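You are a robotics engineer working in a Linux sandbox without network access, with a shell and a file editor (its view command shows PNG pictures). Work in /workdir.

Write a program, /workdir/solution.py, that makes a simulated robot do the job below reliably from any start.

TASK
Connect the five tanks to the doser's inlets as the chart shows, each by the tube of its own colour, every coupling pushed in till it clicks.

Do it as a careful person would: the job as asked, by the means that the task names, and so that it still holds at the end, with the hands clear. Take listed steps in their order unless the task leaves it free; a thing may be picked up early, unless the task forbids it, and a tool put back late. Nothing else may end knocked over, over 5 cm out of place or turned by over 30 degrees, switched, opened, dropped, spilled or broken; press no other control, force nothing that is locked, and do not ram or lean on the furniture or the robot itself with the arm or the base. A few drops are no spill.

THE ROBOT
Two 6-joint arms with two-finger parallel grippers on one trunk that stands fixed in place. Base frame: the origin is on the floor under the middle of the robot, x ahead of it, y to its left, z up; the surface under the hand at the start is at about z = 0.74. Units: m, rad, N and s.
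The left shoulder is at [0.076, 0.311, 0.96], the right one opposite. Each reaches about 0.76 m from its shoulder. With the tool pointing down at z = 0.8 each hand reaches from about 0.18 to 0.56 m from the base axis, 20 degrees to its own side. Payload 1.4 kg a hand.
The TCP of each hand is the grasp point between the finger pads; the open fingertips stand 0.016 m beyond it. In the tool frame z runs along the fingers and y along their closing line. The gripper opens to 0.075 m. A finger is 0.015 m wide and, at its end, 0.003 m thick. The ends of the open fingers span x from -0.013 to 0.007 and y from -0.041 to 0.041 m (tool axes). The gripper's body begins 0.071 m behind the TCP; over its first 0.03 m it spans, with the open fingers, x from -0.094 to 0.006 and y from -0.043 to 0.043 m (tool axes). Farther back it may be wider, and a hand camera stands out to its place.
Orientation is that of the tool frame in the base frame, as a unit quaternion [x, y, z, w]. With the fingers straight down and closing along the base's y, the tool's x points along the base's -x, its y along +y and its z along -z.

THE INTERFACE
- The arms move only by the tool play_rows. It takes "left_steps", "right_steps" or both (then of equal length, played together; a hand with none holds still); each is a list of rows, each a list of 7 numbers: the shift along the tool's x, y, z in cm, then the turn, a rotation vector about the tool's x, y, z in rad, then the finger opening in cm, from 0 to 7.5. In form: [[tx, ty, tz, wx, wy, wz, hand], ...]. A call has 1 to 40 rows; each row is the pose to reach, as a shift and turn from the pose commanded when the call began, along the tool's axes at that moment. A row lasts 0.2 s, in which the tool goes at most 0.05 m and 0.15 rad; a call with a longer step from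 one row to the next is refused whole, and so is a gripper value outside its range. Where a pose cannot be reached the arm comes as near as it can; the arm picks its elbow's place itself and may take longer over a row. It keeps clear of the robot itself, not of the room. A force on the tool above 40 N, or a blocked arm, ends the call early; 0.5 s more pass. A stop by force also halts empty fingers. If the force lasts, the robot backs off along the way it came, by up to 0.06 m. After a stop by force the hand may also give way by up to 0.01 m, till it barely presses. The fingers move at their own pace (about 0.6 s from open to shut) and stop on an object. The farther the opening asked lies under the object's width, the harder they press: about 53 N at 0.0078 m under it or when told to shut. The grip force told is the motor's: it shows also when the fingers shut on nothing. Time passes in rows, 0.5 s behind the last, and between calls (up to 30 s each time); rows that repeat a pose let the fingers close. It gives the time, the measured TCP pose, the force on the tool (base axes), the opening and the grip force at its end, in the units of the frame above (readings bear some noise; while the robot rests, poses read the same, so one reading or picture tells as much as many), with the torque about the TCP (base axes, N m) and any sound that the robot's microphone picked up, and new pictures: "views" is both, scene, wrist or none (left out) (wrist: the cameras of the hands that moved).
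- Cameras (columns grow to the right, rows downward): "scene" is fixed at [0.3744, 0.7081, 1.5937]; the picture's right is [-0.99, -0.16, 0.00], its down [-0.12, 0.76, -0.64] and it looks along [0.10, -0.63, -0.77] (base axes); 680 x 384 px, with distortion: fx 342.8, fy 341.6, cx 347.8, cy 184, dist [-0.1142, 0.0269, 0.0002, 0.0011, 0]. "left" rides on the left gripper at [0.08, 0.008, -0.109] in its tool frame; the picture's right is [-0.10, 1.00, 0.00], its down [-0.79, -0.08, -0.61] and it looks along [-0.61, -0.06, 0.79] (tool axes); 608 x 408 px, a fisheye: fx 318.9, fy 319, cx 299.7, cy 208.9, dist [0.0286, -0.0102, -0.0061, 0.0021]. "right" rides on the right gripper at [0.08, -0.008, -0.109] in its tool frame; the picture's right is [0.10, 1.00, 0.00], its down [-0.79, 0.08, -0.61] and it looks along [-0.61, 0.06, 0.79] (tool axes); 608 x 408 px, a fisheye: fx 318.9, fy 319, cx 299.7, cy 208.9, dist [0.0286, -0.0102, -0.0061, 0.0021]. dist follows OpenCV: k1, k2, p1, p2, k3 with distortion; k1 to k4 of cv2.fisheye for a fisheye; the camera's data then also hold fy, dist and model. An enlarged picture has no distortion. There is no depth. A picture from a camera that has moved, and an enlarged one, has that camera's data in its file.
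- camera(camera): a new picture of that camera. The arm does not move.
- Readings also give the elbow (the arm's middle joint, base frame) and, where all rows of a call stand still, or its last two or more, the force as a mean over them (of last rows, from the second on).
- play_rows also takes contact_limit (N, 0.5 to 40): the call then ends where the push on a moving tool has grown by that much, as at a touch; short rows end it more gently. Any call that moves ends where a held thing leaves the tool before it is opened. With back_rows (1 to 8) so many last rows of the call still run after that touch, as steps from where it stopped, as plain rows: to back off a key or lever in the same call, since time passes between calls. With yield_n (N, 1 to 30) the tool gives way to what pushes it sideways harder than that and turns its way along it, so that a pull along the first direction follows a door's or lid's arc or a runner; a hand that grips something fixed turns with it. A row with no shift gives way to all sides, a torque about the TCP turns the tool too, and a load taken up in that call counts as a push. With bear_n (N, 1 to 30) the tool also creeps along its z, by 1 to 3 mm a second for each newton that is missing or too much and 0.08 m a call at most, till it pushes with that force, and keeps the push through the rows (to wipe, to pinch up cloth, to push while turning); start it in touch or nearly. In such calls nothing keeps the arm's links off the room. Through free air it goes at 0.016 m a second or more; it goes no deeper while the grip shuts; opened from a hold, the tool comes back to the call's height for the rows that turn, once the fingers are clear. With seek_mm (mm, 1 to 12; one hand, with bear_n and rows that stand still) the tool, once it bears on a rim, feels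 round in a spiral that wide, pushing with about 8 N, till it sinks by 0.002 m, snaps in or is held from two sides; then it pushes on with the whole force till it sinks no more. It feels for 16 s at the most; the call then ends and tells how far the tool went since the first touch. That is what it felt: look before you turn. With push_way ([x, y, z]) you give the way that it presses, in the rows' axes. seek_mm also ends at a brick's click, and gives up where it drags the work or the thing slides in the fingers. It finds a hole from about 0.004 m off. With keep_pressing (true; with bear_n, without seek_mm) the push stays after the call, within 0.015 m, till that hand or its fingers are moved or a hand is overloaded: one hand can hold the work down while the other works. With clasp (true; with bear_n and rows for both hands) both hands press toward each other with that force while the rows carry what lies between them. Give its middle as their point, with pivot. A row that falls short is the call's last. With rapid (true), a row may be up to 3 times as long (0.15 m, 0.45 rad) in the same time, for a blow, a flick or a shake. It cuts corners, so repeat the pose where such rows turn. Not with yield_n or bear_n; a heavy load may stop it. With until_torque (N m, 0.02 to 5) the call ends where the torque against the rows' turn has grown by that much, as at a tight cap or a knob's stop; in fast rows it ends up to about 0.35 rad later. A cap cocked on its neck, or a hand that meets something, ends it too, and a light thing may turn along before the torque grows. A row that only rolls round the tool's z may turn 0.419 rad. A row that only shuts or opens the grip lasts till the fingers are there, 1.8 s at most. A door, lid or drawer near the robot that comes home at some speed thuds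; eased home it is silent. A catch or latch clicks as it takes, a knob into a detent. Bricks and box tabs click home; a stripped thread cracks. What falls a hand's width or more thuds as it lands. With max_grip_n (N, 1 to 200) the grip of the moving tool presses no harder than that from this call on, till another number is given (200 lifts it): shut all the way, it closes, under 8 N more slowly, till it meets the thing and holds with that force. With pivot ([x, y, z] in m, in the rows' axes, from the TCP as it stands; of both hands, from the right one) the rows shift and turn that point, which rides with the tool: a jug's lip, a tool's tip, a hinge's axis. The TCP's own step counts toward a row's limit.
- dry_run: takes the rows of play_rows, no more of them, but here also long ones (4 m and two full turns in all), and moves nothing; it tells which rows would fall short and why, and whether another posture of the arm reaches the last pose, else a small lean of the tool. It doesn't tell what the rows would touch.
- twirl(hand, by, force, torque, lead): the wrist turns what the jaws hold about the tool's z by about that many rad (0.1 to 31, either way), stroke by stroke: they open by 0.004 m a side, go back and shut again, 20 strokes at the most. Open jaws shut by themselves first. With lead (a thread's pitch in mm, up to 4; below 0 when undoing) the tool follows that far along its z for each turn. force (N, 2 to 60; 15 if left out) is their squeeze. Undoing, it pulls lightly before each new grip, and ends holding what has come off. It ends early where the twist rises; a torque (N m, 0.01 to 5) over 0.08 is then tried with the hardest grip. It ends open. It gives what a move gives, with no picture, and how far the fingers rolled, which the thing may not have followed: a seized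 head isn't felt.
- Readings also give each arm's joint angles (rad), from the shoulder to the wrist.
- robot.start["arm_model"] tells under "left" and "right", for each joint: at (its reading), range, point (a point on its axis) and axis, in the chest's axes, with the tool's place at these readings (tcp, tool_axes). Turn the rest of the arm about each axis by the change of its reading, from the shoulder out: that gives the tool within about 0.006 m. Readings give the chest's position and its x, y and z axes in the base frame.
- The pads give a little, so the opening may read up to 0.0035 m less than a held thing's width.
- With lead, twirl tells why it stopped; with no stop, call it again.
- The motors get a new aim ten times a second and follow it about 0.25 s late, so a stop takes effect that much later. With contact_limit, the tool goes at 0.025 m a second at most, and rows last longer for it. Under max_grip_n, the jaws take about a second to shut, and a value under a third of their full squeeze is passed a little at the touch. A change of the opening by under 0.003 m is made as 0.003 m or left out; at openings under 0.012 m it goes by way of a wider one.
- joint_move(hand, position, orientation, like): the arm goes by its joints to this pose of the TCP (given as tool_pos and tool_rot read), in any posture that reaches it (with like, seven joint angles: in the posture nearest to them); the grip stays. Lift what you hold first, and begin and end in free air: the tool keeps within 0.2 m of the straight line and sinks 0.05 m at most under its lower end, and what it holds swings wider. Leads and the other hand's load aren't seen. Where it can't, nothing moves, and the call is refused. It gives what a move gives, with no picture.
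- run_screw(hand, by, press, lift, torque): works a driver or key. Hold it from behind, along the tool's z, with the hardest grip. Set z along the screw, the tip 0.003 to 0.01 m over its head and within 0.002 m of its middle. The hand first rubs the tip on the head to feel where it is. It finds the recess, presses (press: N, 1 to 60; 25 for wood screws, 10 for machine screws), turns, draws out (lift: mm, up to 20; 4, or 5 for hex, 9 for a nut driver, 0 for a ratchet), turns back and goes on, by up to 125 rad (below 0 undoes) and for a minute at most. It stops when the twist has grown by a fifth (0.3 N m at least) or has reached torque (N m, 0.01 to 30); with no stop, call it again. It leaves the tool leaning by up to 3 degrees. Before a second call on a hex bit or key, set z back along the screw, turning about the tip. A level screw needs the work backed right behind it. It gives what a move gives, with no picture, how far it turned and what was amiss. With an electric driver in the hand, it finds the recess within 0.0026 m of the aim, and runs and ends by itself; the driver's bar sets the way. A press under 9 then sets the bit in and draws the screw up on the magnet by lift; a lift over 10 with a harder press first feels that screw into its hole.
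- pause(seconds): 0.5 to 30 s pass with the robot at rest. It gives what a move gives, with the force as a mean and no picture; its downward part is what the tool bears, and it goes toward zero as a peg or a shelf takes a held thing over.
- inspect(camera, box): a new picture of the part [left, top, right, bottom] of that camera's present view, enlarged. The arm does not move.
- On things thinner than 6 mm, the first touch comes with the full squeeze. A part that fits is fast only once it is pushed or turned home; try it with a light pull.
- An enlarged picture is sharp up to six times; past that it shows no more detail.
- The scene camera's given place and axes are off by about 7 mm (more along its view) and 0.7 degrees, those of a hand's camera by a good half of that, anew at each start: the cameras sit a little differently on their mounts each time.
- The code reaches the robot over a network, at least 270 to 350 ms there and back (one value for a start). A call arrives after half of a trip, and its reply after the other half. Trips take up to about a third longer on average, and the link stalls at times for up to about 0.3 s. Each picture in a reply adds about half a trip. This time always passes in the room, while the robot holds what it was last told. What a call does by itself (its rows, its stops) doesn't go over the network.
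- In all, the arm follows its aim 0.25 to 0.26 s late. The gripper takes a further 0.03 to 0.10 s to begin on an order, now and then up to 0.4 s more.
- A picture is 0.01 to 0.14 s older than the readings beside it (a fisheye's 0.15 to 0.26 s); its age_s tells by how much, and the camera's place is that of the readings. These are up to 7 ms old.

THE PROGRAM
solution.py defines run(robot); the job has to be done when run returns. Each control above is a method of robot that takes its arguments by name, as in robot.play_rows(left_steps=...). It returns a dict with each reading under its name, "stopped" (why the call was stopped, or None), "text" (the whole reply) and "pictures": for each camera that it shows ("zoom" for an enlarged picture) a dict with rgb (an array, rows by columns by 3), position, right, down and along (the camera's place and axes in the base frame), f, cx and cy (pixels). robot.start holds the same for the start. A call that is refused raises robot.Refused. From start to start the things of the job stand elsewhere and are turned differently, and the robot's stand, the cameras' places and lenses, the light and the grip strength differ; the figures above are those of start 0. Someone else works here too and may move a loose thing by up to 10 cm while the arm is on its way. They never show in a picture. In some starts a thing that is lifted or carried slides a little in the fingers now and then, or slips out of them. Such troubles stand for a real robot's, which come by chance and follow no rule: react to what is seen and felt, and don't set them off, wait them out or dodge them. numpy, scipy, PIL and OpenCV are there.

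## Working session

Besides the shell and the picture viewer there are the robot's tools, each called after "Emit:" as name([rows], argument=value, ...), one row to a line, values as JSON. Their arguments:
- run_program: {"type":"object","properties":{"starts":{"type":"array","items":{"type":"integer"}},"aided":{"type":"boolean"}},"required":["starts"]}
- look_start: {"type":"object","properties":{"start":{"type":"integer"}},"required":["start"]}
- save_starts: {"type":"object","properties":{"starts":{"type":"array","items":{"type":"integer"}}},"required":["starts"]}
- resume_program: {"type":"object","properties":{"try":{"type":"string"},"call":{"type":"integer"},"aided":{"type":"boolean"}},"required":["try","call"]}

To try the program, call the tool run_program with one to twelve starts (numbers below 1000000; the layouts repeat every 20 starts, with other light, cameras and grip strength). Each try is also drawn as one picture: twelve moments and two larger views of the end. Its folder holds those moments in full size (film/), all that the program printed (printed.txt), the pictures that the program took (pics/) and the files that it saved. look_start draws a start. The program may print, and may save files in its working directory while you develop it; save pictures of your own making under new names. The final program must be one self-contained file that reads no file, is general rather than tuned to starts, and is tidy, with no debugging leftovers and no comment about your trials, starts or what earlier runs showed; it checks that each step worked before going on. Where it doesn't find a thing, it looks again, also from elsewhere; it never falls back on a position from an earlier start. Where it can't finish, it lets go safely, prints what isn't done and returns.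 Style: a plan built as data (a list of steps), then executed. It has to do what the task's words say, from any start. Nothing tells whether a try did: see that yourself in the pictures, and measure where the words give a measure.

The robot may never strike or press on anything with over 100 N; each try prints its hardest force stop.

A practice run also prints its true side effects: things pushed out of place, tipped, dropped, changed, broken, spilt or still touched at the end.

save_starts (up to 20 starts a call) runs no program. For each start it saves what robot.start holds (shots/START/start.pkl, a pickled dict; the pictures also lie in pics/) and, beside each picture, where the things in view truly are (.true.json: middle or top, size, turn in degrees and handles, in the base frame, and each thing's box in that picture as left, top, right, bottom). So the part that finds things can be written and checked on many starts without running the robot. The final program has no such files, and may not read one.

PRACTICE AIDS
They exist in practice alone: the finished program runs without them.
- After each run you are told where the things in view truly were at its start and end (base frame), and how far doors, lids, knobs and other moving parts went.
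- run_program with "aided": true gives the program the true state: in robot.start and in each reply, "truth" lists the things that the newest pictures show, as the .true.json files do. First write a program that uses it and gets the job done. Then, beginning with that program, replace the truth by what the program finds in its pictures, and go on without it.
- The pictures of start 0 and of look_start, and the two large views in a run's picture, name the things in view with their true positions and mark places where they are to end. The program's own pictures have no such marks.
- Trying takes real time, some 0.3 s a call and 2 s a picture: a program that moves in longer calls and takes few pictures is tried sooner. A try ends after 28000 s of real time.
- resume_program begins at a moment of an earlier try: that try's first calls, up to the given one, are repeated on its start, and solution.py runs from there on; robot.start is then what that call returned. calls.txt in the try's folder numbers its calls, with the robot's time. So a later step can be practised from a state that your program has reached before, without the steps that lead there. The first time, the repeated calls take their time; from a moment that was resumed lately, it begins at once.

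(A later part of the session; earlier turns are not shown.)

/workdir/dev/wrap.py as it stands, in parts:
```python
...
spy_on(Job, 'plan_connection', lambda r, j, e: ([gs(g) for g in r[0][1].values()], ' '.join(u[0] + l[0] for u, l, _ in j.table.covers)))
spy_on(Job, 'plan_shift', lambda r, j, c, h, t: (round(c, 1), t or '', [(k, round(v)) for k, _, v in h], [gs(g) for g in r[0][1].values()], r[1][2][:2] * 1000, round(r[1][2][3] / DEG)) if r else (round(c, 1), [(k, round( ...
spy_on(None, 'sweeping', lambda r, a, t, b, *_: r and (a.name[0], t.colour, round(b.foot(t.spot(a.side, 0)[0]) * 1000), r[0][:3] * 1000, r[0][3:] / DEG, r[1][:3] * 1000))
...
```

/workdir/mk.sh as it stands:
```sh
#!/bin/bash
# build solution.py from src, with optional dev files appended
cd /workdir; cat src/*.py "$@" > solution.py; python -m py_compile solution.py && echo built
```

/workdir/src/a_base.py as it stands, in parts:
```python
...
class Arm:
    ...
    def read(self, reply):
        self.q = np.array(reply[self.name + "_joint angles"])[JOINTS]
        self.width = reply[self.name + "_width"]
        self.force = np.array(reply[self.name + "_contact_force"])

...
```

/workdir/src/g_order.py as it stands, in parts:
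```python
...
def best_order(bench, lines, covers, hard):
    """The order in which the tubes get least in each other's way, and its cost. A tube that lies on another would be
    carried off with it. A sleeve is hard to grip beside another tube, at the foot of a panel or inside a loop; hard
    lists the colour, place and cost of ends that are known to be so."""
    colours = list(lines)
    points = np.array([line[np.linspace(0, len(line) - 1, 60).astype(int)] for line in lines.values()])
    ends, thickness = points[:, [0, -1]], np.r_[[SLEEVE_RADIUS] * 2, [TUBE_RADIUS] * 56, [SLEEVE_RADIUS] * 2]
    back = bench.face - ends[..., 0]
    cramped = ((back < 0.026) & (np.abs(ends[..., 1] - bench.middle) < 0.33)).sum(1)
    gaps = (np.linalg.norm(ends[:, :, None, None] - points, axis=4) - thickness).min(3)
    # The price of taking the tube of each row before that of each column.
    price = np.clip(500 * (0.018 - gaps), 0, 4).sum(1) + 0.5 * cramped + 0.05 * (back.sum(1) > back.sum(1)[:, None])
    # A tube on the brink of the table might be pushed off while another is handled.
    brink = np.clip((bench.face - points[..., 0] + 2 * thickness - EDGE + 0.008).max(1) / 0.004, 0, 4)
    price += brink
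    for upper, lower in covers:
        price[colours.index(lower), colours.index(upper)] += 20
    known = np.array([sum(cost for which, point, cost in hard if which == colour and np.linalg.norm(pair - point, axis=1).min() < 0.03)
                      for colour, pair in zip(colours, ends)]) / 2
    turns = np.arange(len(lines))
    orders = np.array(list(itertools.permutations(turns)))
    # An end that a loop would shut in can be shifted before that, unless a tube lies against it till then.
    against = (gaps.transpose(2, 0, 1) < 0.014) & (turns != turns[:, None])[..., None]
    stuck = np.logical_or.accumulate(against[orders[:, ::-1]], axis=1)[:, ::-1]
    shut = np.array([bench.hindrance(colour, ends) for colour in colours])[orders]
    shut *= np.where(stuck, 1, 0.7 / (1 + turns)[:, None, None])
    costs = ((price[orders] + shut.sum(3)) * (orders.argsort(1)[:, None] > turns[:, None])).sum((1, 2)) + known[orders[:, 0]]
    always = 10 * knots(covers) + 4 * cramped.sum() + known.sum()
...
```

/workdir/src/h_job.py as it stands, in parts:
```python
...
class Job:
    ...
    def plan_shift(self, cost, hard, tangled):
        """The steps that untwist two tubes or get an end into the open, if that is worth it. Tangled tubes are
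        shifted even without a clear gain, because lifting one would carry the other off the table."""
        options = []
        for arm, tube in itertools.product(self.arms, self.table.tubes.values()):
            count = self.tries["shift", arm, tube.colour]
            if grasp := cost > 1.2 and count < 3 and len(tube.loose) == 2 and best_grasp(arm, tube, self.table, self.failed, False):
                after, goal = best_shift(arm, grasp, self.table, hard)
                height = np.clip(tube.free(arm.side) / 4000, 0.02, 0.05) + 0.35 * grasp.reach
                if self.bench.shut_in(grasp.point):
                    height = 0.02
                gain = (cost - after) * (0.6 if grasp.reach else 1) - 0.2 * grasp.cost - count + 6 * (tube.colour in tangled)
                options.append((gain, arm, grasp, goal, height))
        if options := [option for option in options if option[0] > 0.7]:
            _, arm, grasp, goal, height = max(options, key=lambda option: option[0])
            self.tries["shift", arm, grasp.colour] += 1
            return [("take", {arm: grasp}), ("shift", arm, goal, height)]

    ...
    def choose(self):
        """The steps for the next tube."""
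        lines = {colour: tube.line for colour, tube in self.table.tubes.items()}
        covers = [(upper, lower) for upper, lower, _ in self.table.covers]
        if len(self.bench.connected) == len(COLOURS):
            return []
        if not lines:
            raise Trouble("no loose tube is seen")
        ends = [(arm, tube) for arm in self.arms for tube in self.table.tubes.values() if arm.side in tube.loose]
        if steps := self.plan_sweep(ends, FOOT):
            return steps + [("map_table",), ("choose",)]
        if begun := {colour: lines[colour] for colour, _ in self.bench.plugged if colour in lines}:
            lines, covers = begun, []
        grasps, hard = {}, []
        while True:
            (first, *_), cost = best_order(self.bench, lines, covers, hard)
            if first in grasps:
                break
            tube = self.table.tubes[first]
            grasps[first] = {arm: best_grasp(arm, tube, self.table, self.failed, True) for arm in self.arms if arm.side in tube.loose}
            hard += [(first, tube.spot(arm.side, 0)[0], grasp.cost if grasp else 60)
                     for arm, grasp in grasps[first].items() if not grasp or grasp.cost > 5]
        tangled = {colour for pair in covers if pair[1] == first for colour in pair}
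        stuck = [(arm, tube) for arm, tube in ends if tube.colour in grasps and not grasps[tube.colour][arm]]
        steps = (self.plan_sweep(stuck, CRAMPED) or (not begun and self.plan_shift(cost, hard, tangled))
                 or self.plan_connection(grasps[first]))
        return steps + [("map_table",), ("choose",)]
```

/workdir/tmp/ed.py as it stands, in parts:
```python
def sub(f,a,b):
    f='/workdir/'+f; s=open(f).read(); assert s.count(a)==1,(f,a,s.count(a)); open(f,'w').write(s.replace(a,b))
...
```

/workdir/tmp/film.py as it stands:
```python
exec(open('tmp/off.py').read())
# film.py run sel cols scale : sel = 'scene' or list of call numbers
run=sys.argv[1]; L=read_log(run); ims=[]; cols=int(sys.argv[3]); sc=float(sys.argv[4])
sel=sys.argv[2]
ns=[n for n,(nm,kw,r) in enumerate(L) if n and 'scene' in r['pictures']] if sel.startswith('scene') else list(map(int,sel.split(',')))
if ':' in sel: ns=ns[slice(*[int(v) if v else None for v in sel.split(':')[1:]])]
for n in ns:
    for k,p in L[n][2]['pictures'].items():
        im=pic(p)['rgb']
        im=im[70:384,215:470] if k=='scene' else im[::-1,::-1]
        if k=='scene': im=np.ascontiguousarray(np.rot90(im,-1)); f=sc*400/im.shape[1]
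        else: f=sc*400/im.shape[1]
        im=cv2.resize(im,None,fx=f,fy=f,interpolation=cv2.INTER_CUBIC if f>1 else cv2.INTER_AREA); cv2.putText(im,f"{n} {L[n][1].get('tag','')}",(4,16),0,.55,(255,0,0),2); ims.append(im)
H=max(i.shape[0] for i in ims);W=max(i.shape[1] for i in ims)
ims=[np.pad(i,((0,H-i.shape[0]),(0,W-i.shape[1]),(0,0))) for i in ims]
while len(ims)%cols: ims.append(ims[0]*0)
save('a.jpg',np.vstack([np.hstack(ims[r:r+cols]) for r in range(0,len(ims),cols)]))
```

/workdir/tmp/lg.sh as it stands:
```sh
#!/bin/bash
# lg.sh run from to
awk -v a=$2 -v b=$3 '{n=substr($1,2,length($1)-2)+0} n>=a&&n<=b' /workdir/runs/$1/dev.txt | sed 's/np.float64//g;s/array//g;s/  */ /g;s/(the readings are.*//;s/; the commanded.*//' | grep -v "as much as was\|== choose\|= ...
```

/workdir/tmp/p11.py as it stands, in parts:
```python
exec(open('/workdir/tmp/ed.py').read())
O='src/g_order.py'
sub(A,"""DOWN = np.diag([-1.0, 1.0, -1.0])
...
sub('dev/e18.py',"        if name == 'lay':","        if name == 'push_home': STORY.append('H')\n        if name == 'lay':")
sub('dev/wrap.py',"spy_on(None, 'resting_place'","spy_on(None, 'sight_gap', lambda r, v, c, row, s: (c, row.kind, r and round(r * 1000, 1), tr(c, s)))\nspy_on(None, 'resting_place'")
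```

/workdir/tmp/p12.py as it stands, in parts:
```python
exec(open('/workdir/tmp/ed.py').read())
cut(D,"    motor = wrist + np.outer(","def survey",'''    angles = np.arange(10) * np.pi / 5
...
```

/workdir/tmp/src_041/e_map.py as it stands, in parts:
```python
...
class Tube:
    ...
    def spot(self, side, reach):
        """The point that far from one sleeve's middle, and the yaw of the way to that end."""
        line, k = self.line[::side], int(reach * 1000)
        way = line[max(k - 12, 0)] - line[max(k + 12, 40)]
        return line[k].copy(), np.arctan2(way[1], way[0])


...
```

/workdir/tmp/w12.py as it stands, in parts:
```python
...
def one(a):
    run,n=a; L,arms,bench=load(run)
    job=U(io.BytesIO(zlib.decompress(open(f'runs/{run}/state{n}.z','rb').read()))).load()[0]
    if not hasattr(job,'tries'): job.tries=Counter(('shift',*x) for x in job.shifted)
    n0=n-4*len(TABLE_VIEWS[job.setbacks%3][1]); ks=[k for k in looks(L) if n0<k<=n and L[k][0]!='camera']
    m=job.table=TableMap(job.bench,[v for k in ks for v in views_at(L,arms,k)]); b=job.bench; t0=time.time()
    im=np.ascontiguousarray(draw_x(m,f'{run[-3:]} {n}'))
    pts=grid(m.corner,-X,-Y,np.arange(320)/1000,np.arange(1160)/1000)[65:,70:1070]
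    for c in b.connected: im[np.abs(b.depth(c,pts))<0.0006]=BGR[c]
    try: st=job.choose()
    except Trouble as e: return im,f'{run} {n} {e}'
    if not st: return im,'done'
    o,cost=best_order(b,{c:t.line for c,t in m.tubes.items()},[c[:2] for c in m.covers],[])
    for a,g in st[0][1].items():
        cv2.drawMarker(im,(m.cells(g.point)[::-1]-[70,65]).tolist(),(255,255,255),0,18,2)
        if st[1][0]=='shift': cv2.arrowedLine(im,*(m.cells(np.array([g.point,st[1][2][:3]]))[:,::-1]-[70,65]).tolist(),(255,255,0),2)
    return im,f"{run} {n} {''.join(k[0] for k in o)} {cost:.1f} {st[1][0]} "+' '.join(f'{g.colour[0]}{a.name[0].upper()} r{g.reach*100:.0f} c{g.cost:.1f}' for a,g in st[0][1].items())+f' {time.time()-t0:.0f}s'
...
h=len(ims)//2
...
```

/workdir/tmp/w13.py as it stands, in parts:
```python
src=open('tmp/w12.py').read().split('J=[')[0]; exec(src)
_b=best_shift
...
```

View /workdir/tmp/a.jpg

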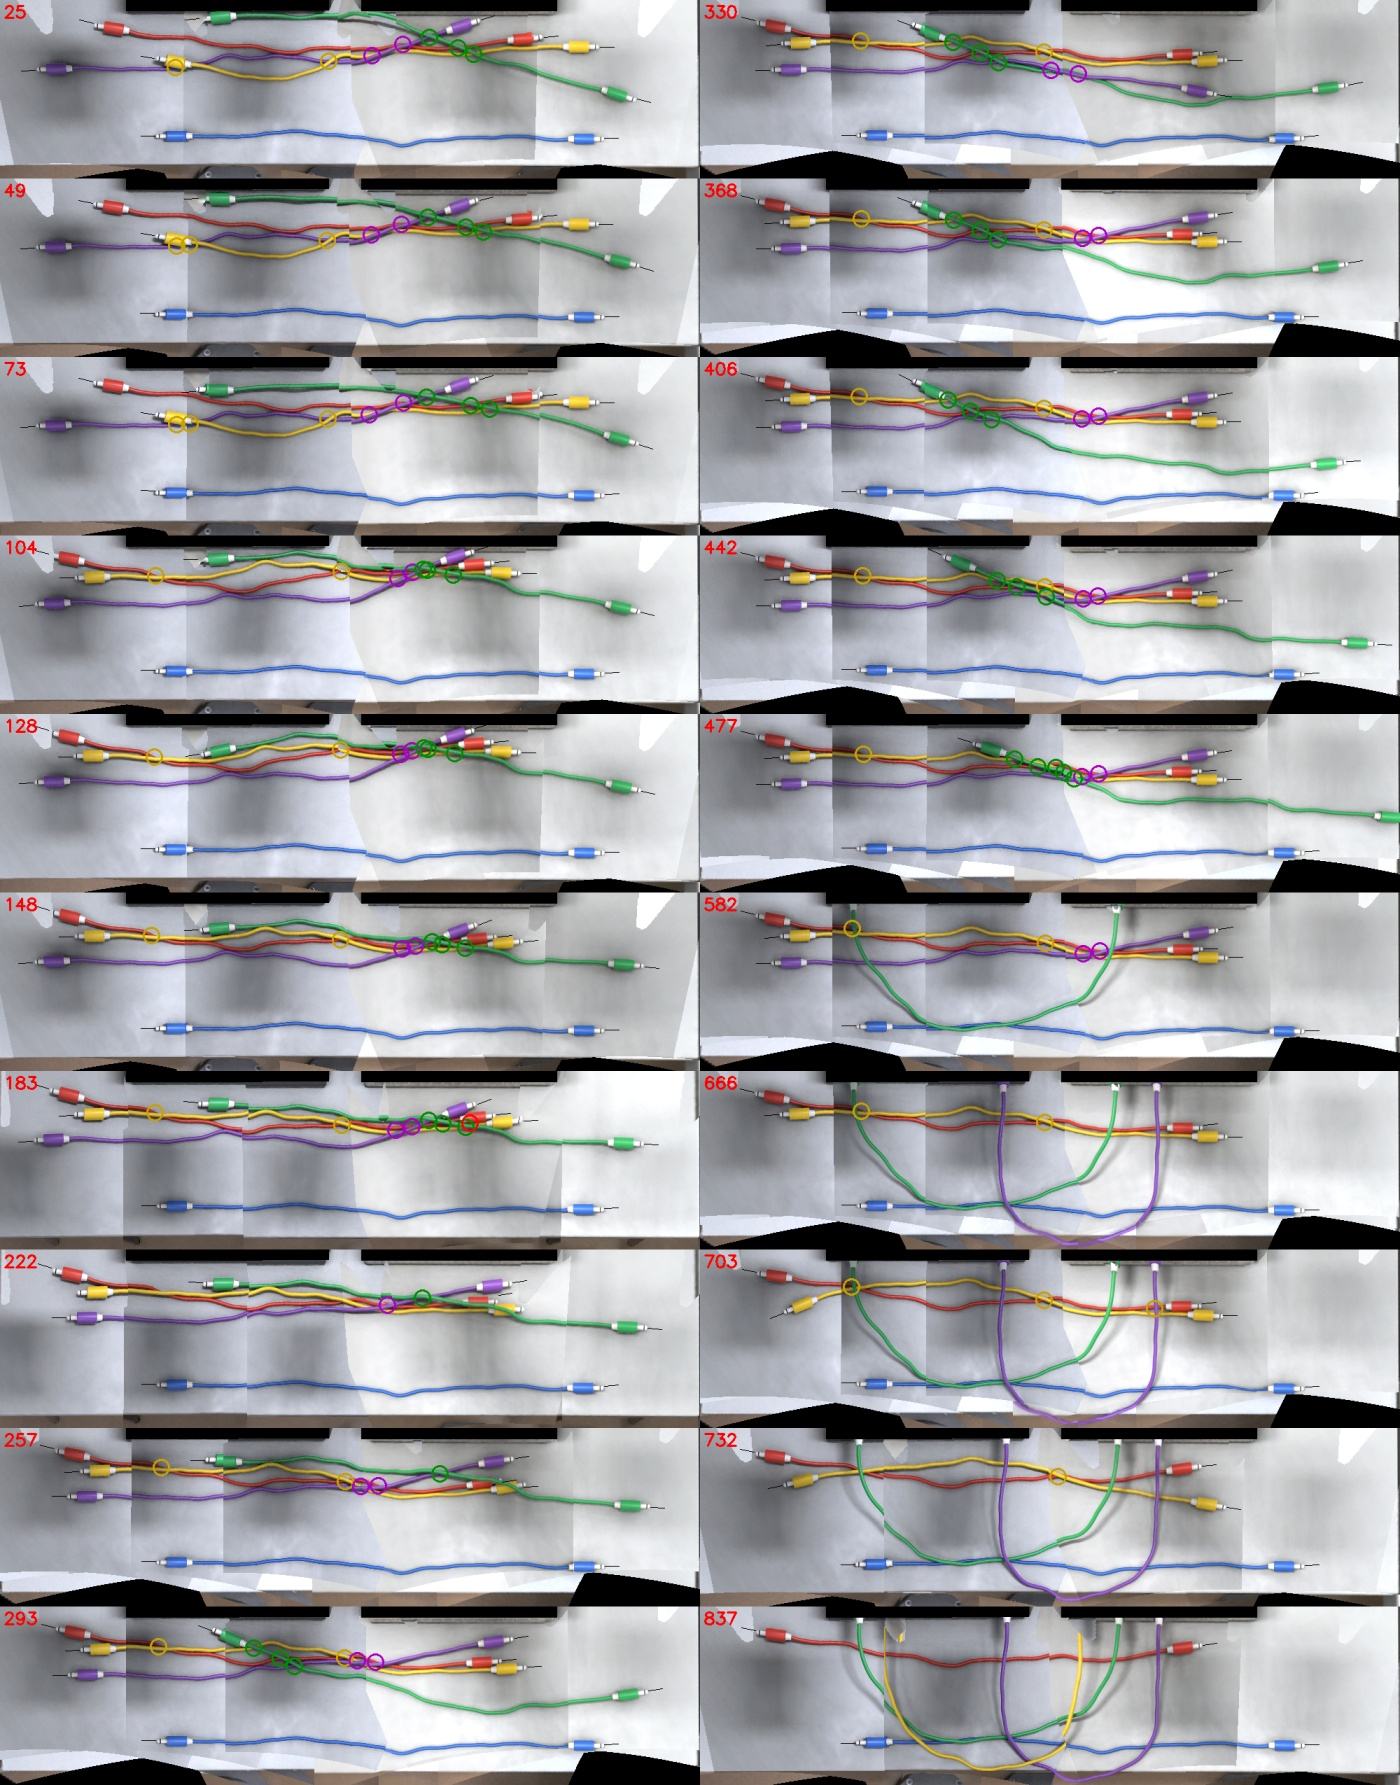

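```bash
cd /workdir; cat > tmp/p1.py <<'EOF'
exec(open('/workdir/tmp/ed.py').read())
sub('src/g_order.py','''hard
    lists the colour, place and cost of ends that are known to be so."""''','''hard
    gives, by colour and side, the cost of ends that are known to be so."""''')
sub('src/g_order.py','''    known = np.array([sum(cost for which, point, cost in hard if which == colour and np.linalg.norm(pair - point, axis=1).min() < 0.03)
                      for colour, pair in zip(colours, ends)]) / 2
''','''    known = np.array([hard.get((colour, 1), 0) + hard.get((colour, -1), 0) for colour in colours]) / 2
''')
sub('src/g_order.py','''    options = []
    for turn, pull''','''    hard, options = hard | {(tube.colour, arm.side): 0}, []
    for turn, pull''')
sub('src/h_job.py','''grasps, hard = {}, []''','''grasps, hard = {}, {}''')
sub('src/h_job.py','''            hard += [(first, tube.spot(arm.side, 0)[0], grasp.cost if grasp else 60)
                     for arm, grasp in grasps[first].items() if not grasp or grasp.cost > 5]
''','''            hard |= {(first, arm.side): grasp.cost if grasp else 60
                     for arm, grasp in grasps[first].items() if not grasp or grasp.cost > 5}
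''')
s=open('dev/wrap.py').read().replace("[(k, round(v)) for k, _, v in h]","[(k, round(v)) for k, v in h.items()]"); open('dev/wrap.py','w').write(s)
s=open('tmp/w12.py').read().replace("m.covers],[])","m.covers],{})").replace("    for a,g in st[0][1].items():\n","    if st[0][0]=='sweep': return im,f'{run} {n} sweep {st[0][2][:2]*1000}'\n    for a,g in st[0][1].items():\n"); open('tmp/w12.py','w').write(s)
EOF
python tmp/p1.py; python tmp/w12.py 042_start201:293,368,406,442 041_start181:550,588 | tail; grep -h "END" runs/03[5-9]*/dev.txt runs/04*/dev.txt | sed 's/^[^ ]* //; s/red\|green\|blue\|yellow\|purple/X/; s/left\|right/H/' | sort | uniq -c | sort -rn; grep "has lost" runs/03[5-9]*/dev.txt runs/04*/dev.txt
```

```text
042_start201 293 gpyrb 16.9 shift pR r0 c1.3 2s
042_start201 368 gpyrb 16.3 shift gL r25 c4.7 2s
042_start201 406 gpyrb 17.0 shift yR r8 c11.1 2s
042_start201 442 gpyrb 19.4 shift yR r8 c10.9 2s
041_start181 550 sweep [434.7  20.8]
041_start181 588 sweep [420.5 178.7]
     45 END no loose tube is seen
     30 END no tube can be taken
     25 END the X tube has moved
     20 END the H hand missed its tube
     16 END the X coupling is not seen where it was
      2 END the X coupling did not click into the doser
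      2 END stopped in row 3 (H hand): the held thing left the tool; the commanded pose is now the measuX one
      1 END the X coupling did not click into the rack
      1 END the H hand has lost the X tube
      1 END the H fingers would meet the face before the coupling is home
      1 END stopped in row 2 (H hand): the force on the tool passed its limit at 40 N (the readings are from after the stop); the commanded pose is now the measuX one
      1 END a pose was out of reach
runs/035_start95/dev.txt:[649] END the right hand has lost the red tube
```

```bash
cd /workdir; grep "left the tool\|passed its limit.*\|pose was out" runs/03[5-9]*/dev.txt runs/04*/dev.txt | grep END | cut -c1-120; ./mk.sh dev/wrap.py dev/e18.py; cp -r src tmp/src_043
```

```text
runs/035_start84/dev.txt:[410] END a pose was out of reach
runs/035_start87/dev.txt:[257] END stopped in row 3 (left hand): the held thing left the tool; the commanded pose is now
runs/039_start121/dev.txt:[416] END stopped in row 2 (right hand): the force on the tool passed its limit at 40 N (the r
runs/040_start161/dev.txt:[206] END stopped in row 3 (right hand): the held thing left the tool; the commanded pose is n
built
```

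Emit:
run_program(starts=[214,207,203,204,221,209,212,219,202,208])

```text
start 214: the program ran to its end; ended at 1350 s after 818 calls; force stops 0; side effects: none; picture: runs/043_start214/film.png
truly, at the start (base frame, m): green tube middle [0.429, -0.082, 0.744]; green coupling middle [0.487, 0.205, 0.748], turned -15.0 degrees; green coupling middle [0.381, -0.371, 0.748], turned -9.0 degrees; yellow tube middle [0.479, 0.057, 0.743]; yellow coupling middle [0.473, 0.35, 0.747], turned 3.0 degrees; yellow coupling middle [0.482, -0.236, 0.747], turned 1.0 degrees; blue tube middle [0.379, -0.001, 0.744]; blue coupling middle [0.406, 0.289, 0.747], turned -1.0 degrees; blue coupling middle [0.358, -0.292, 0.747], turned 6.0 degrees; red tube middle [0.397, 0.06, 0.743]; red coupling middle [0.392, 0.353, 0.747], turned 0.0 degrees; red coupling middle [0.415, -0.233, 0.748], turned 4.0 degrees; purple tube middle [0.46, 0.142, 0.743]; purple coupling middle [0.458, 0.435, 0.747], turned 0.0 degrees; purple coupling middle [0.464, -0.151, 0.747], turned 1.0 degrees; filter column middle [0.388, -0.779, 0.782], turned -180.0 degrees
truly, at the end (base frame, m): green tube middle [0.378, 0.126, 0.767]; green coupling middle [0.494, 0.319, 0.79], turned 91.0 degrees; green coupling middle [0.494, -0.065, 0.79], turned -90.0 degrees; yellow tube middle [0.358, 0.123, 0.76]; yellow coupling middle [0.494, 0.267, 0.79], turned -90.0 degrees; yellow coupling middle [0.494, -0.015, 0.79], turned 90.0 degrees; blue tube middle [0.375, 0.025, 0.772]; blue coupling middle [0.494, 0.215, 0.79], turned 90.0 degrees; blue coupling middle [0.494, -0.165, 0.79], turned -90.0 degrees; red tube middle [0.373, -0.024, 0.769]; red coupling middle [0.494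, 0.163, 0.79], turned -90.0 degrees; red coupling middle [0.494, -0.215, 0.79], turned 90.0 degrees; purple tube middle [0.352, -0.002, 0.761]; purple coupling middle [0.494, 0.111, 0.79], turned -90.0 degrees; purple coupling middle [0.494, -0.115, 0.79], turned 90.0 degrees
5 818 Wl sg sg sg sb sy sp sr y P P g P P p P P b P P [678 take: the red coupling is not seen where it was] r P P

start 207: the program ran to its end; ended at 1229 s after 764 calls; force stops 2, the hardest at 40 N; side effects: none; picture: runs/043_start207/film.png
truly, at the start (base frame, m): green tube middle [0.375, -0.032, 0.744]; green coupling middle [0.425, 0.256, 0.747], turned -13.0 degrees; green coupling middle [0.339, -0.323, 0.747], turned -8.0 degrees; yellow tube middle [0.436, 0.035, 0.743]; yellow coupling middle [0.446, 0.328, 0.747], turned -2.0 degrees; yellow coupling middle [0.429, -0.257, 0.747], turned -1.0 degrees; blue tube middle [0.266, 0.025, 0.743]; blue coupling middle [0.259, 0.318, 0.747], turned 1.0 degrees; blue coupling middle [0.272, -0.268, 0.747], turned 1.0 degrees; red tube middle [0.4, 0.169, 0.744]; red coupling middle [0.46, 0.456, 0.747], turned -11.0 degrees; red coupling middle [0.337, -0.117, 0.747], turned -17.0 degrees; purple tube middle [0.322, 0.07, 0.743]; purple coupling middle [0.34, 0.363, 0.747], turned -3.0 degrees; purple coupling middle [0.306, -0.222, 0.747], turned -3.0 degrees
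truly, at the end (base frame, m): green tube middle [0.328, 0.126, 0.765]; green coupling middle [0.444, 0.319, 0.79], turned 90.0 degrees; green coupling middle [0.444, -0.065, 0.79], turned -90.0 degrees; yellow tube middle [0.308, 0.123, 0.762]; yellow coupling middle [0.444, 0.267, 0.79], turned -90.0 degrees; yellow coupling middle [0.444, -0.015, 0.79], turned 90.0 degrees; blue tube middle [0.324, 0.025, 0.768]; blue coupling middle [0.444, 0.215, 0.79], turned -90.0 degrees; blue coupling middle [0.444, -0.165, 0.79], turned 90.0 degrees; red tube middle [0.324, -0.025, 0.765]; red coupling middle [0.444, 0.163, 0.79], turned -90.0 degrees; red coupling middle [0.444, -0.215, 0.79], turned 90.0 degrees; purple tube middle [0.302, 0.0, 0.763]; purple coupling middle [0.444, 0.111, 0.79], turned -90.0 degrees; purple coupling middle [0.444, -0.115, 0.79], turned 90.0 degrees
5 764 [28 sweep: stopped in row 3 (left hand): the force on the tool passed i] Wl Wl sr sy Wr sg g P P y P P r P P b P P p P P

start 203: the program ran to its end; ended at 1280 s after 827 calls; force stops 2, the hardest at 40 N; side effects: none; picture: runs/043_start203/film.png
truly, at the start (base frame, m): green tube middle [0.411, -0.051, 0.744]; green coupling middle [0.373, 0.239, 0.747], turned 3.0 degrees; green coupling middle [0.434, -0.34, 0.747], turned -4.0 degrees; yellow tube middle [0.488, 0.04, 0.746]; yellow coupling middle [0.477, 0.332, 0.748], turned 6.0 degrees; yellow coupling middle [0.482, -0.253, 0.748], turned -2.0 degrees; blue tube middle [0.32, 0.04, 0.743]; blue coupling middle [0.318, 0.333, 0.747], turned 0.0 degrees; blue coupling middle [0.322, -0.253, 0.747], turned 0.0 degrees; red tube middle [0.491, 0.164, 0.745]; red coupling middle [0.502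, 0.456, 0.748], turned -3.0 degrees; red coupling middle [0.47, -0.127, 0.748], turned -8.0 degrees; purple tube middle [0.424, 0.038, 0.743]; purple coupling middle [0.446, 0.328, 0.747], turned 1.0 degrees; purple coupling middle [0.38, -0.25, 0.747], turned -7.0 degrees; filter column middle [0.388, -0.779, 0.782], turned -180.0 degrees
truly, at the end (base frame, m): green tube middle [0.375, 0.127, 0.767]; green coupling middle [0.494, 0.319, 0.79], turned -89.0 degrees; green coupling middle [0.494, -0.065, 0.79], turned 90.0 degrees; yellow tube middle [0.359, 0.123, 0.76]; yellow coupling middle [0.494, 0.267, 0.79], turned -90.0 degrees; yellow coupling middle [0.494, -0.015, 0.79], turned 90.0 degrees; blue tube middle [0.375, 0.025, 0.762]; blue coupling middle [0.494, 0.215, 0.79], turned -90.0 degrees; blue coupling middle [0.494, -0.165, 0.79], turned 90.0 degrees; red tube middle [0.376, -0.027, 0.769]; red coupling middle [0.494, 0.163, 0.79], turned 90.0 degrees; red coupling middle [0.494, -0.215, 0.79], turned -90.0 degrees; purple tube middle [0.351, 0.001, 0.763]; purple coupling middle [0.494, 0.111, 0.79], turned -91.0 degrees; purple coupling middle [0.494, -0.115, 0.79], turned 90.0 degrees
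5 827 Wr sy sy sr sp sg sp b P P y P P sr Wl r P P g P P p P P

start 204: the program ran to its end; ended at 1010 s after 595 calls; force stops 0; side effects: none; picture: runs/043_start204/film.png
truly, at the start (base frame, m): green tube middle [0.428, -0.006, 0.745]; green coupling middle [0.379, 0.283, 0.748], turned 13.0 degrees; green coupling middle [0.45, -0.298, 0.747], turned 0.0 degrees; yellow tube middle [0.459, 0.142, 0.743]; yellow coupling middle [0.46, 0.431, 0.747], turned -12.0 degrees; yellow coupling middle [0.465, -0.15, 0.747], turned -4.0 degrees; blue tube middle [0.45, 0.014, 0.744]; blue coupling middle [0.496, 0.302, 0.747], turned -3.0 degrees; blue coupling middle [0.397, -0.273, 0.747], turned -9.0 degrees; red tube middle [0.395, 0.105, 0.743]; red coupling middle [0.394, 0.398, 0.747], turned 3.0 degrees; red coupling middle [0.402, -0.188, 0.747], turned 1.0 degrees; purple tube middle [0.355, 0.09, 0.743]; purple coupling middle [0.361, 0.383, 0.747], turned -1.0 degrees; purple coupling middle [0.35, -0.203, 0.747], turned -1.0 degrees; filter column middle [0.388, -0.729, 0.782], turned -180.0 degrees
truly, at the end (base frame, m): green tube middle [0.375, 0.176, 0.766]; green coupling middle [0.494, 0.369, 0.79], turned -90.0 degrees; green coupling middle [0.494, -0.015, 0.79], turned 90.0 degrees; yellow tube middle [0.358, 0.173, 0.76]; yellow coupling middle [0.494, 0.317, 0.79], turned -90.0 degrees; yellow coupling middle [0.494, 0.035, 0.79], turned 90.0 degrees; blue tube middle [0.373, 0.075, 0.768]; blue coupling middle [0.494, 0.265, 0.79], turned -90.0 degrees; blue coupling middle [0.494, -0.115, 0.79], turned 90.0 degrees; red tube middle [0.373, 0.026, 0.77]; red coupling middle [0.494, 0.213, 0.79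], turned -90.0 degrees; red coupling middle [0.494, -0.165, 0.79], turned 90.0 degrees; purple tube middle [0.352, 0.053, 0.759]; purple coupling middle [0.494, 0.161, 0.79], turned -90.0 degrees; purple coupling middle [0.494, -0.065, 0.79], turned 90.0 degrees; filter column middle [0.388, -0.729, 0.782], turned -180.0 degrees
5 595 Wl sb p P P sg y P P g P P b P P r P P

start 221: the program ran to its end; ended at 1308 s after 829 calls; force stops 0; side effects: none; picture: runs/043_start221/film.png
truly, at the start (base frame, m): green tube middle [0.412, 0.091, 0.75]; green coupling middle [0.446, 0.379, 0.747], turned -174.0 degrees; green coupling middle [0.337, -0.192, 0.747], turned 162.0 degrees; yellow tube middle [0.387, 0.153, 0.744]; yellow coupling middle [0.38, 0.441, 0.752], turned -11.0 degrees; yellow coupling middle [0.406, -0.138, 0.747], turned 0.0 degrees; blue tube middle [0.275, 0.147, 0.743]; blue coupling middle [0.276, 0.441, 0.747], turned 0.0 degrees; blue coupling middle [0.274, -0.146, 0.747], turned 0.0 degrees; red tube middle [0.409, 0.236, 0.744]; red coupling middle [0.431, 0.528, 0.748], turned -10.0 degrees; red coupling middle [0.418, -0.057, 0.747], turned 5.0 degrees; purple tube middle [0.388, 0.318, 0.744]; purple coupling middle [0.373, 0.61, 0.748], turned 1.0 degrees; purple coupling middle [0.436, 0.032, 0.748], turned 20.0 degrees; filter column middle [0.338, -0.629, 0.782], turned -180.0 degrees
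truly, at the end (base frame, m): green tube middle [0.326, 0.279, 0.765]; green coupling middle [0.444, 0.469, 0.79], turned -90.0 degrees; green coupling middle [0.444, 0.085, 0.79], turned 90.0 degrees; yellow tube middle [0.308, 0.273, 0.762]; yellow coupling middle [0.444, 0.417, 0.79], turned -90.0 degrees; yellow coupling middle [0.444, 0.135, 0.79], turned 91.0 degrees; blue tube middle [0.322, 0.175, 0.77]; blue coupling middle [0.444, 0.365, 0.79], turned -90.0 degrees; blue coupling middle [0.444, -0.015, 0.79], turned 91.0 degrees; red tube middle [0.323, 0.125, 0.768]; red coupling middle [0.443, 0.313, 0.79], turned -90.0 degrees; red coupling middle [0.444, -0.065, 0.79], turned 90.0 degrees; purple tube middle [0.303, 0.151, 0.759]; purple coupling middle [0.444, 0.261, 0.79], turned -90.0 degrees; purple coupling middle [0.444, 0.035, 0.79], turned 90.0 degrees; filter column middle [0.338, -0.629, 0.782], turned -180.0 degrees
5 829 Wl sy sy Wr sy [185 take: the right hand missed its tube] sg sr p P P g P P y P P r P P b P P

start 209: the program ran to its end; ended at 1234 s after 770 calls; force stops 1, the hardest at 40 N; side effects: none; picture: runs/043_start209/film.png
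truly, at the start (base frame, m): green tube middle [0.392, 0.04, 0.746]; green coupling middle [0.29, 0.314, 0.747], turned 23.0 degrees; green coupling middle [0.457, -0.244, 0.747], turned 6.0 degrees; yellow tube middle [0.38, 0.054, 0.744]; yellow coupling middle [0.415, 0.343, 0.747], turned 4.0 degrees; yellow coupling middle [0.342, -0.235, 0.747], turned -4.0 degrees; blue tube middle [0.265, 0.11, 0.743]; blue coupling middle [0.259, 0.403, 0.747], turned 1.0 degrees; blue coupling middle [0.271, -0.183, 0.747], turned 1.0 degrees; red tube middle [0.397, 0.252, 0.743]; red coupling middle [0.373, 0.541, 0.747], turned -2.0 degrees; red coupling middle [0.443, -0.037, 0.747], turned 8.0 degrees; purple tube middle [0.344, 0.167, 0.744]; purple coupling middle [0.336, 0.459, 0.747], turned 2.0 degrees; purple coupling middle [0.41, -0.109, 0.748], turned 34.0 degrees; filter column middle [0.338, -0.679, 0.782], turned -180.0 degrees
truly, at the end (base frame, m): green tube middle [0.327, 0.228, 0.761]; green coupling middle [0.444, 0.419, 0.79], turned -90.0 degrees; green coupling middle [0.444, 0.035, 0.79], turned 90.0 degrees; yellow tube middle [0.308, 0.22, 0.761]; yellow coupling middle [0.444, 0.367, 0.79], turned -90.0 degrees; yellow coupling middle [0.444, 0.085, 0.79], turned 90.0 degrees; blue tube middle [0.324, 0.123, 0.767]; blue coupling middle [0.444, 0.315, 0.79], turned -90.0 degrees; blue coupling middle [0.444, -0.065, 0.79], turned 90.0 degrees; red tube middle [0.325, 0.075, 0.764]; red coupling middle [0.444, 0.263, 0.79], turned -90.0 degrees; red coupling middle [0.444, -0.115, 0.79], turned 90.0 degrees; purple tube middle [0.301, 0.1, 0.762]; purple coupling middle [0.444, 0.211, 0.79], turned -90.0 degrees; purple coupling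 middle [0.444, -0.015, 0.79], turned 91.0 degrees; filter column middle [0.338, -0.679, 0.782], turned -180.0 degrees
5 770 Wr sy sp sb sb sb sg sg g P P y P P r P P b P P p P P

start 212: the program ran to its end; ended at 946 s after 600 calls; force stops 0; side effects: none; picture: runs/043_start212/film.png
truly, at the start (base frame, m): green tube middle [0.348, -0.04, 0.744]; green coupling middle [0.34, 0.25, 0.747], turned 1.0 degrees; green coupling middle [0.29, -0.32, 0.747], turned -22.0 degrees; yellow tube middle [0.399, -0.056, 0.743]; yellow coupling middle [0.403, 0.237, 0.747], turned -1.0 degrees; yellow coupling middle [0.395, -0.349, 0.747], turned -1.0 degrees; blue tube middle [0.329, -0.148, 0.744]; blue coupling middle [0.262, 0.138, 0.747], turned 10.0 degrees; blue coupling middle [0.39, -0.435, 0.747], turned 11.0 degrees; red tube middle [0.377, 0.054, 0.743]; red coupling middle [0.376, 0.347, 0.747], turned 0.0 degrees; red coupling middle [0.376, -0.239, 0.747], turned 0.0 degrees; purple tube middle [0.304, 0.053, 0.743]; purple coupling middle [0.287, 0.34, 0.747], turned 16.0 degrees; purple coupling middle [0.297, -0.234, 0.747], turned 10.0 degrees
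truly, at the end (base frame, m): green tube middle [0.325, 0.08, 0.765]; green coupling middle [0.444, 0.269, 0.79], turned -89.0 degrees; green coupling middle [0.444, -0.115, 0.79], turned 90.0 degrees; yellow tube middle [0.313, 0.075, 0.762]; yellow coupling middle [0.444, 0.217, 0.79], turned -90.0 degrees; yellow coupling middle [0.444, -0.065, 0.79], turned 90.0 degrees; blue tube middle [0.323, -0.026, 0.765]; blue coupling middle [0.444, 0.165, 0.79], turned -90.0 degrees; blue coupling middle [0.444, -0.215, 0.79], turned 90.0 degrees; red tube middle [0.325, -0.075, 0.763]; red coupling middle [0.444, 0.113, 0.79], turned -90.0 degrees; red coupling middle [0.444, -0.265, 0.79], turned 90.0 degrees; purple tube middle [0.301, -0.052, 0.762]; purple coupling middle [0.444, 0.061, 0.79], turned -91.0 degrees; purple coupling middle [0.444, -0.165, 0.79], turned 90.0 degrees
5 600 sb y P P g P P sp r P P b P P p P P

start 219: the program ran to its end; ended at 1109 s after 680 calls; force stops 0; side effects: none; picture: runs/043_start219/film.png
truly, at the start (base frame, m): green tube middle [0.397, 0.088, 0.743]; green coupling middle [0.393, 0.381, 0.747], turned 1.0 degrees; green coupling middle [0.401, -0.205, 0.747], turned 1.0 degrees; yellow tube middle [0.462, 0.073, 0.744]; yellow coupling middle [0.47, 0.363, 0.748], turned -7.0 degrees; yellow coupling middle [0.462, -0.219, 0.747], turned 2.0 degrees; blue tube middle [0.323, 0.133, 0.743]; blue coupling middle [0.323, 0.426, 0.747], turned 0.0 degrees; blue coupling middle [0.323, -0.16, 0.747], turned 0.0 degrees; red tube middle [0.468, 0.195, 0.743]; red coupling middle [0.455, 0.487, 0.747], turned -5.0 degrees; red coupling middle [0.485, -0.096, 0.747], turned 1.0 degrees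; purple tube middle [0.364, 0.18, 0.743]; purple coupling middle [0.363, 0.473, 0.747], turned 0.0 degrees; purple coupling middle [0.366, -0.113, 0.747], turned 0.0 degrees; filter column middle [0.388, -0.679, 0.782], turned -180.0 degrees
truly, at the end (base frame, m): green tube middle [0.375, 0.228, 0.769]; green coupling middle [0.494, 0.419, 0.79], turned -90.0 degrees; green coupling middle [0.494, 0.035, 0.79], turned 91.0 degrees; yellow tube middle [0.358, 0.222, 0.76]; yellow coupling middle [0.494, 0.367, 0.79], turned -90.0 degrees; yellow coupling middle [0.494, 0.085, 0.79], turned 90.0 degrees; blue tube middle [0.373, 0.124, 0.768]; blue coupling middle [0.494, 0.315, 0.79], turned -90.0 degrees; blue coupling middle [0.494, -0.065, 0.79], turned 90.0 degrees; red tube middle [0.374, 0.076, 0.767]; red coupling middle [0.494, 0.263, 0.79], turned -90.0 degrees; red coupling middle [0.494, -0.115, 0.79], turned 90.0 degrees; purple tube middle [0.352, 0.097, 0.759]; purple coupling middle [0.494, 0.211, 0.79], turned -90.0 degrees; purple coupling middle [0.494, -0.015, 0.79], turned 90.0 degrees; filter column middle [0.388, -0.679, 0.782], turned -180.0 degrees
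5 680 sg y [131 present: the left fingers would meet the face before the coupling is ] L Wr sp p P P y P P r P P b P P g P P

start 202: the program ran to its end; ended at 1114 s after 681 calls; force stops 0; side effects: none; picture: runs/043_start202/film.png
truly, at the start (base frame, m): green tube middle [0.341, 0.034, 0.744]; green coupling middle [0.291, 0.318, 0.748], turned 25.0 degrees; green coupling middle [0.349, -0.259, 0.748], turned 2.0 degrees; yellow tube middle [0.393, 0.085, 0.743]; yellow coupling middle [0.398, 0.378, 0.747], turned -1.0 degrees; yellow coupling middle [0.389, -0.208, 0.747], turned -1.0 degrees; blue tube middle [0.271, 0.031, 0.743]; blue coupling middle [0.262, 0.325, 0.747], turned 2.0 degrees; blue coupling middle [0.279, -0.261, 0.747], turned 2.0 degrees; red tube middle [0.43, 0.126, 0.743]; red coupling middle [0.433, 0.419, 0.747], turned -1.0 degrees; red coupling middle [0.427, -0.167, 0.747], turned -1.0 degrees; purple tube middle [0.323, 0.272, 0.743]; purple coupling middle [0.339, 0.564, 0.747], turned -3.0 degrees; purple coupling middle [0.311, -0.02, 0.747], turned -3.0 degrees
truly, at the end (base frame, m): green tube middle [0.325, 0.227, 0.769]; green coupling middle [0.444, 0.419, 0.79], turned -89.0 degrees; green coupling middle [0.444, 0.035, 0.79], turned 91.0 degrees; yellow tube middle [0.308, 0.224, 0.762]; yellow coupling middle [0.444, 0.367, 0.79], turned -90.0 degrees; yellow coupling middle [0.444, 0.085, 0.79], turned 91.0 degrees; blue tube middle [0.324, 0.123, 0.765]; blue coupling middle [0.444, 0.315, 0.79], turned -89.0 degrees; blue coupling middle [0.444, -0.065, 0.79], turned 90.0 degrees; red tube middle [0.324, 0.077, 0.766]; red coupling middle [0.444, 0.263, 0.79], turned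 -90.0 degrees; red coupling middle [0.444, -0.115, 0.79], turned 90.0 degrees; purple tube middle [0.302, 0.098, 0.759]; purple coupling middle [0.444, 0.211, 0.79], turned -90.0 degrees; purple coupling middle [0.444, -0.015, 0.79], turned 90.0 degrees; filter column middle [0.338, -0.679, 0.782], turned -180.0 degrees
5 681 sg sr Wl p P P b P P sr sr r P P y P P g P P

start 208: the program ran to its end; ended at 1002 s after 605 calls; force stops 0; side effects: none; picture: runs/043_start208/film.png
truly, at the start (base frame, m): green tube middle [0.345, -0.043, 0.744]; green coupling middle [0.339, 0.25, 0.747], turned 1.0 degrees; green coupling middle [0.361, -0.336, 0.748], turned 7.0 degrees; yellow tube middle [0.376, -0.146, 0.743]; yellow coupling middle [0.439, 0.14, 0.747], turned -12.0 degrees; yellow coupling middle [0.314, -0.433, 0.747], turned -12.0 degrees; blue tube middle [0.291, -0.054, 0.743]; blue coupling middle [0.274, 0.238, 0.747], turned 3.0 degrees; blue coupling middle [0.309, -0.347, 0.747], turned 3.0 degrees; red tube middle [0.368, 0.035, 0.744]; red coupling middle [0.372, 0.328, 0.747], turned -1.0 degrees; red coupling middle [0.367, -0.258, 0.748], turned 1.0 degrees; purple tube middle [0.319, 0.097, 0.744]; purple coupling middle [0.304, 0.388, 0.748], turned 0.0 degrees; purple coupling middle [0.401, -0.176, 0.748], turned 34.0 degrees
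truly, at the end (base frame, m): green tube middle [0.325, 0.078, 0.768]; green coupling middle [0.444, 0.269, 0.79], turned -90.0 degrees; green coupling middle [0.444, -0.115, 0.79], turned 90.0 degrees; yellow tube middle [0.308, 0.076, 0.761]; yellow coupling middle [0.444, 0.217, 0.79], turned -90.0 degrees; yellow coupling middle [0.444, -0.065, 0.79], turned 90.0 degrees; blue tube middle [0.324, -0.027, 0.765]; blue coupling middle [0.444, 0.165, 0.79], turned -90.0 degrees; blue coupling middle [0.444, -0.215, 0.79], turned 89.0 degrees; red tube middle [0.323, -0.074, 0.766]; red coupling middle [0.444, 0.113, 0.79], turned -90.0 degrees; red coupling middle [0.444, -0.265, 0.79], turned 90.0 degrees; purple tube middle [0.303, -0.052, 0.759]; purple coupling middle [0.444, 0.061, 0.79], turned -90.0 degrees; purple coupling middle [0.444, -0.165, 0.79], turned 90.0 degrees
5 605 Wl sy p P P b P P sg sy r P P y P P g P P
```

```bash
cd /workdir; grep -H "passed its limit\|blocked" runs/04[23]*/dev.txt | grep '!!' | cut -c1-190; bash tmp/lg.sh 043_start207 24 40 250; python tmp/film.py 043_start207 29 1 2.0
```

```text
runs/042_start200/dev.txt:[481] !! ['heard: snap', 'stopped in row 11 (left hand): the arm was blocked; the commanded pose is now the measured one']
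runs/042_start201/dev.txt:[639] !! ['heard: snap', 'stopped in row 11 (left hand): the arm was blocked; the commanded pose is now the measured one']
runs/042_start205/dev.txt:[390] !! ['heard: snap', 'stopped in row 11 (left hand): the arm was blocked; the commanded pose is now the measured one']
runs/042_start205/dev.txt:[473] !! ['heard: snap', 'stopped in row 11 (left hand): the arm was blocked; the commanded pose is now the measured one']
runs/042_start206/dev.txt:[419] !! ['heard: snap', 'stopped in row 10 (left hand): the force on the tool passed its limit at 40 N (the readings are from after the stop); the commanded pose i
runs/042_start218/dev.txt:[288] !! ['heard: snap', 'stopped in row 10 (left hand): the force on the tool passed its limit at 40 N (the readings are from after the stop); the commanded pose i
runs/043_start202/dev.txt:[264] !! ['heard: snap', 'stopped in row 11 (left hand): the arm was blocked; the commanded pose is now the measured one']
runs/043_start203/dev.txt:[576] !! ['heard: snap', 'stopped in row 10 (left hand): the force on the tool passed its limit at 40 N (the readings are from after the stop); the commanded pose i
runs/043_start203/dev.txt:[784] !! ['heard: snap', 'stopped in row 9 (left hand): the force on the tool passed its limit at 40 N (the readings are from after the stop); the commanded pose is
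runs/043_start204/dev.txt:[271] !! ['heard: snap', 'stopped in row 11 (left hand): the arm was blocked; the commanded pose is now the measured one']
runs/043_start207/dev.txt:[28] !! ['stopped in row 3 (left hand): the force on the tool passed its limit at 40 N (the readings are from after the stop); the commanded pose is now the measure
runs/043_start207/dev.txt:[48] !! ['stopped in row 2 (left hand): the force on the tool passed its limit at 40 N (the readings are from after the stop); the commanded pose is now the measure
runs/043_start209/dev.txt:[545] !! ['heard: snap', 'stopped in row 11 (left hand): the arm was blocked; the commanded pose is now the measured one']
runs/043_start209/dev.txt:[554] !! ['heard: snap', 'stopped in row 9 (right hand): the force on the tool passed its limit at 40 N (the readings are from after the stop); the commanded pose i
runs/043_start214/dev.txt:[341] !! ['heard: snap', 'stopped in row 11 (left hand): the arm was blocked; the commanded pose is now the measured one']
runs/043_start214/dev.txt:[446] !! ['heard: snap', 'stopped in row 11 (left hand): the arm was blocked; the commanded pose is now the measured one']
[25] sweeping l yellow 9 [442.6 299.5 755.1] [ 90. -0. -33.] [408.6 299.5 756. ]
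[25] == sweep
[28] !! ['stopped in row 3 (left hand): the force on the tool passed its limit at 40 N 
[28] END stopped in row 3 (left hand): the force on the tool passed its limit at 40 N 
```

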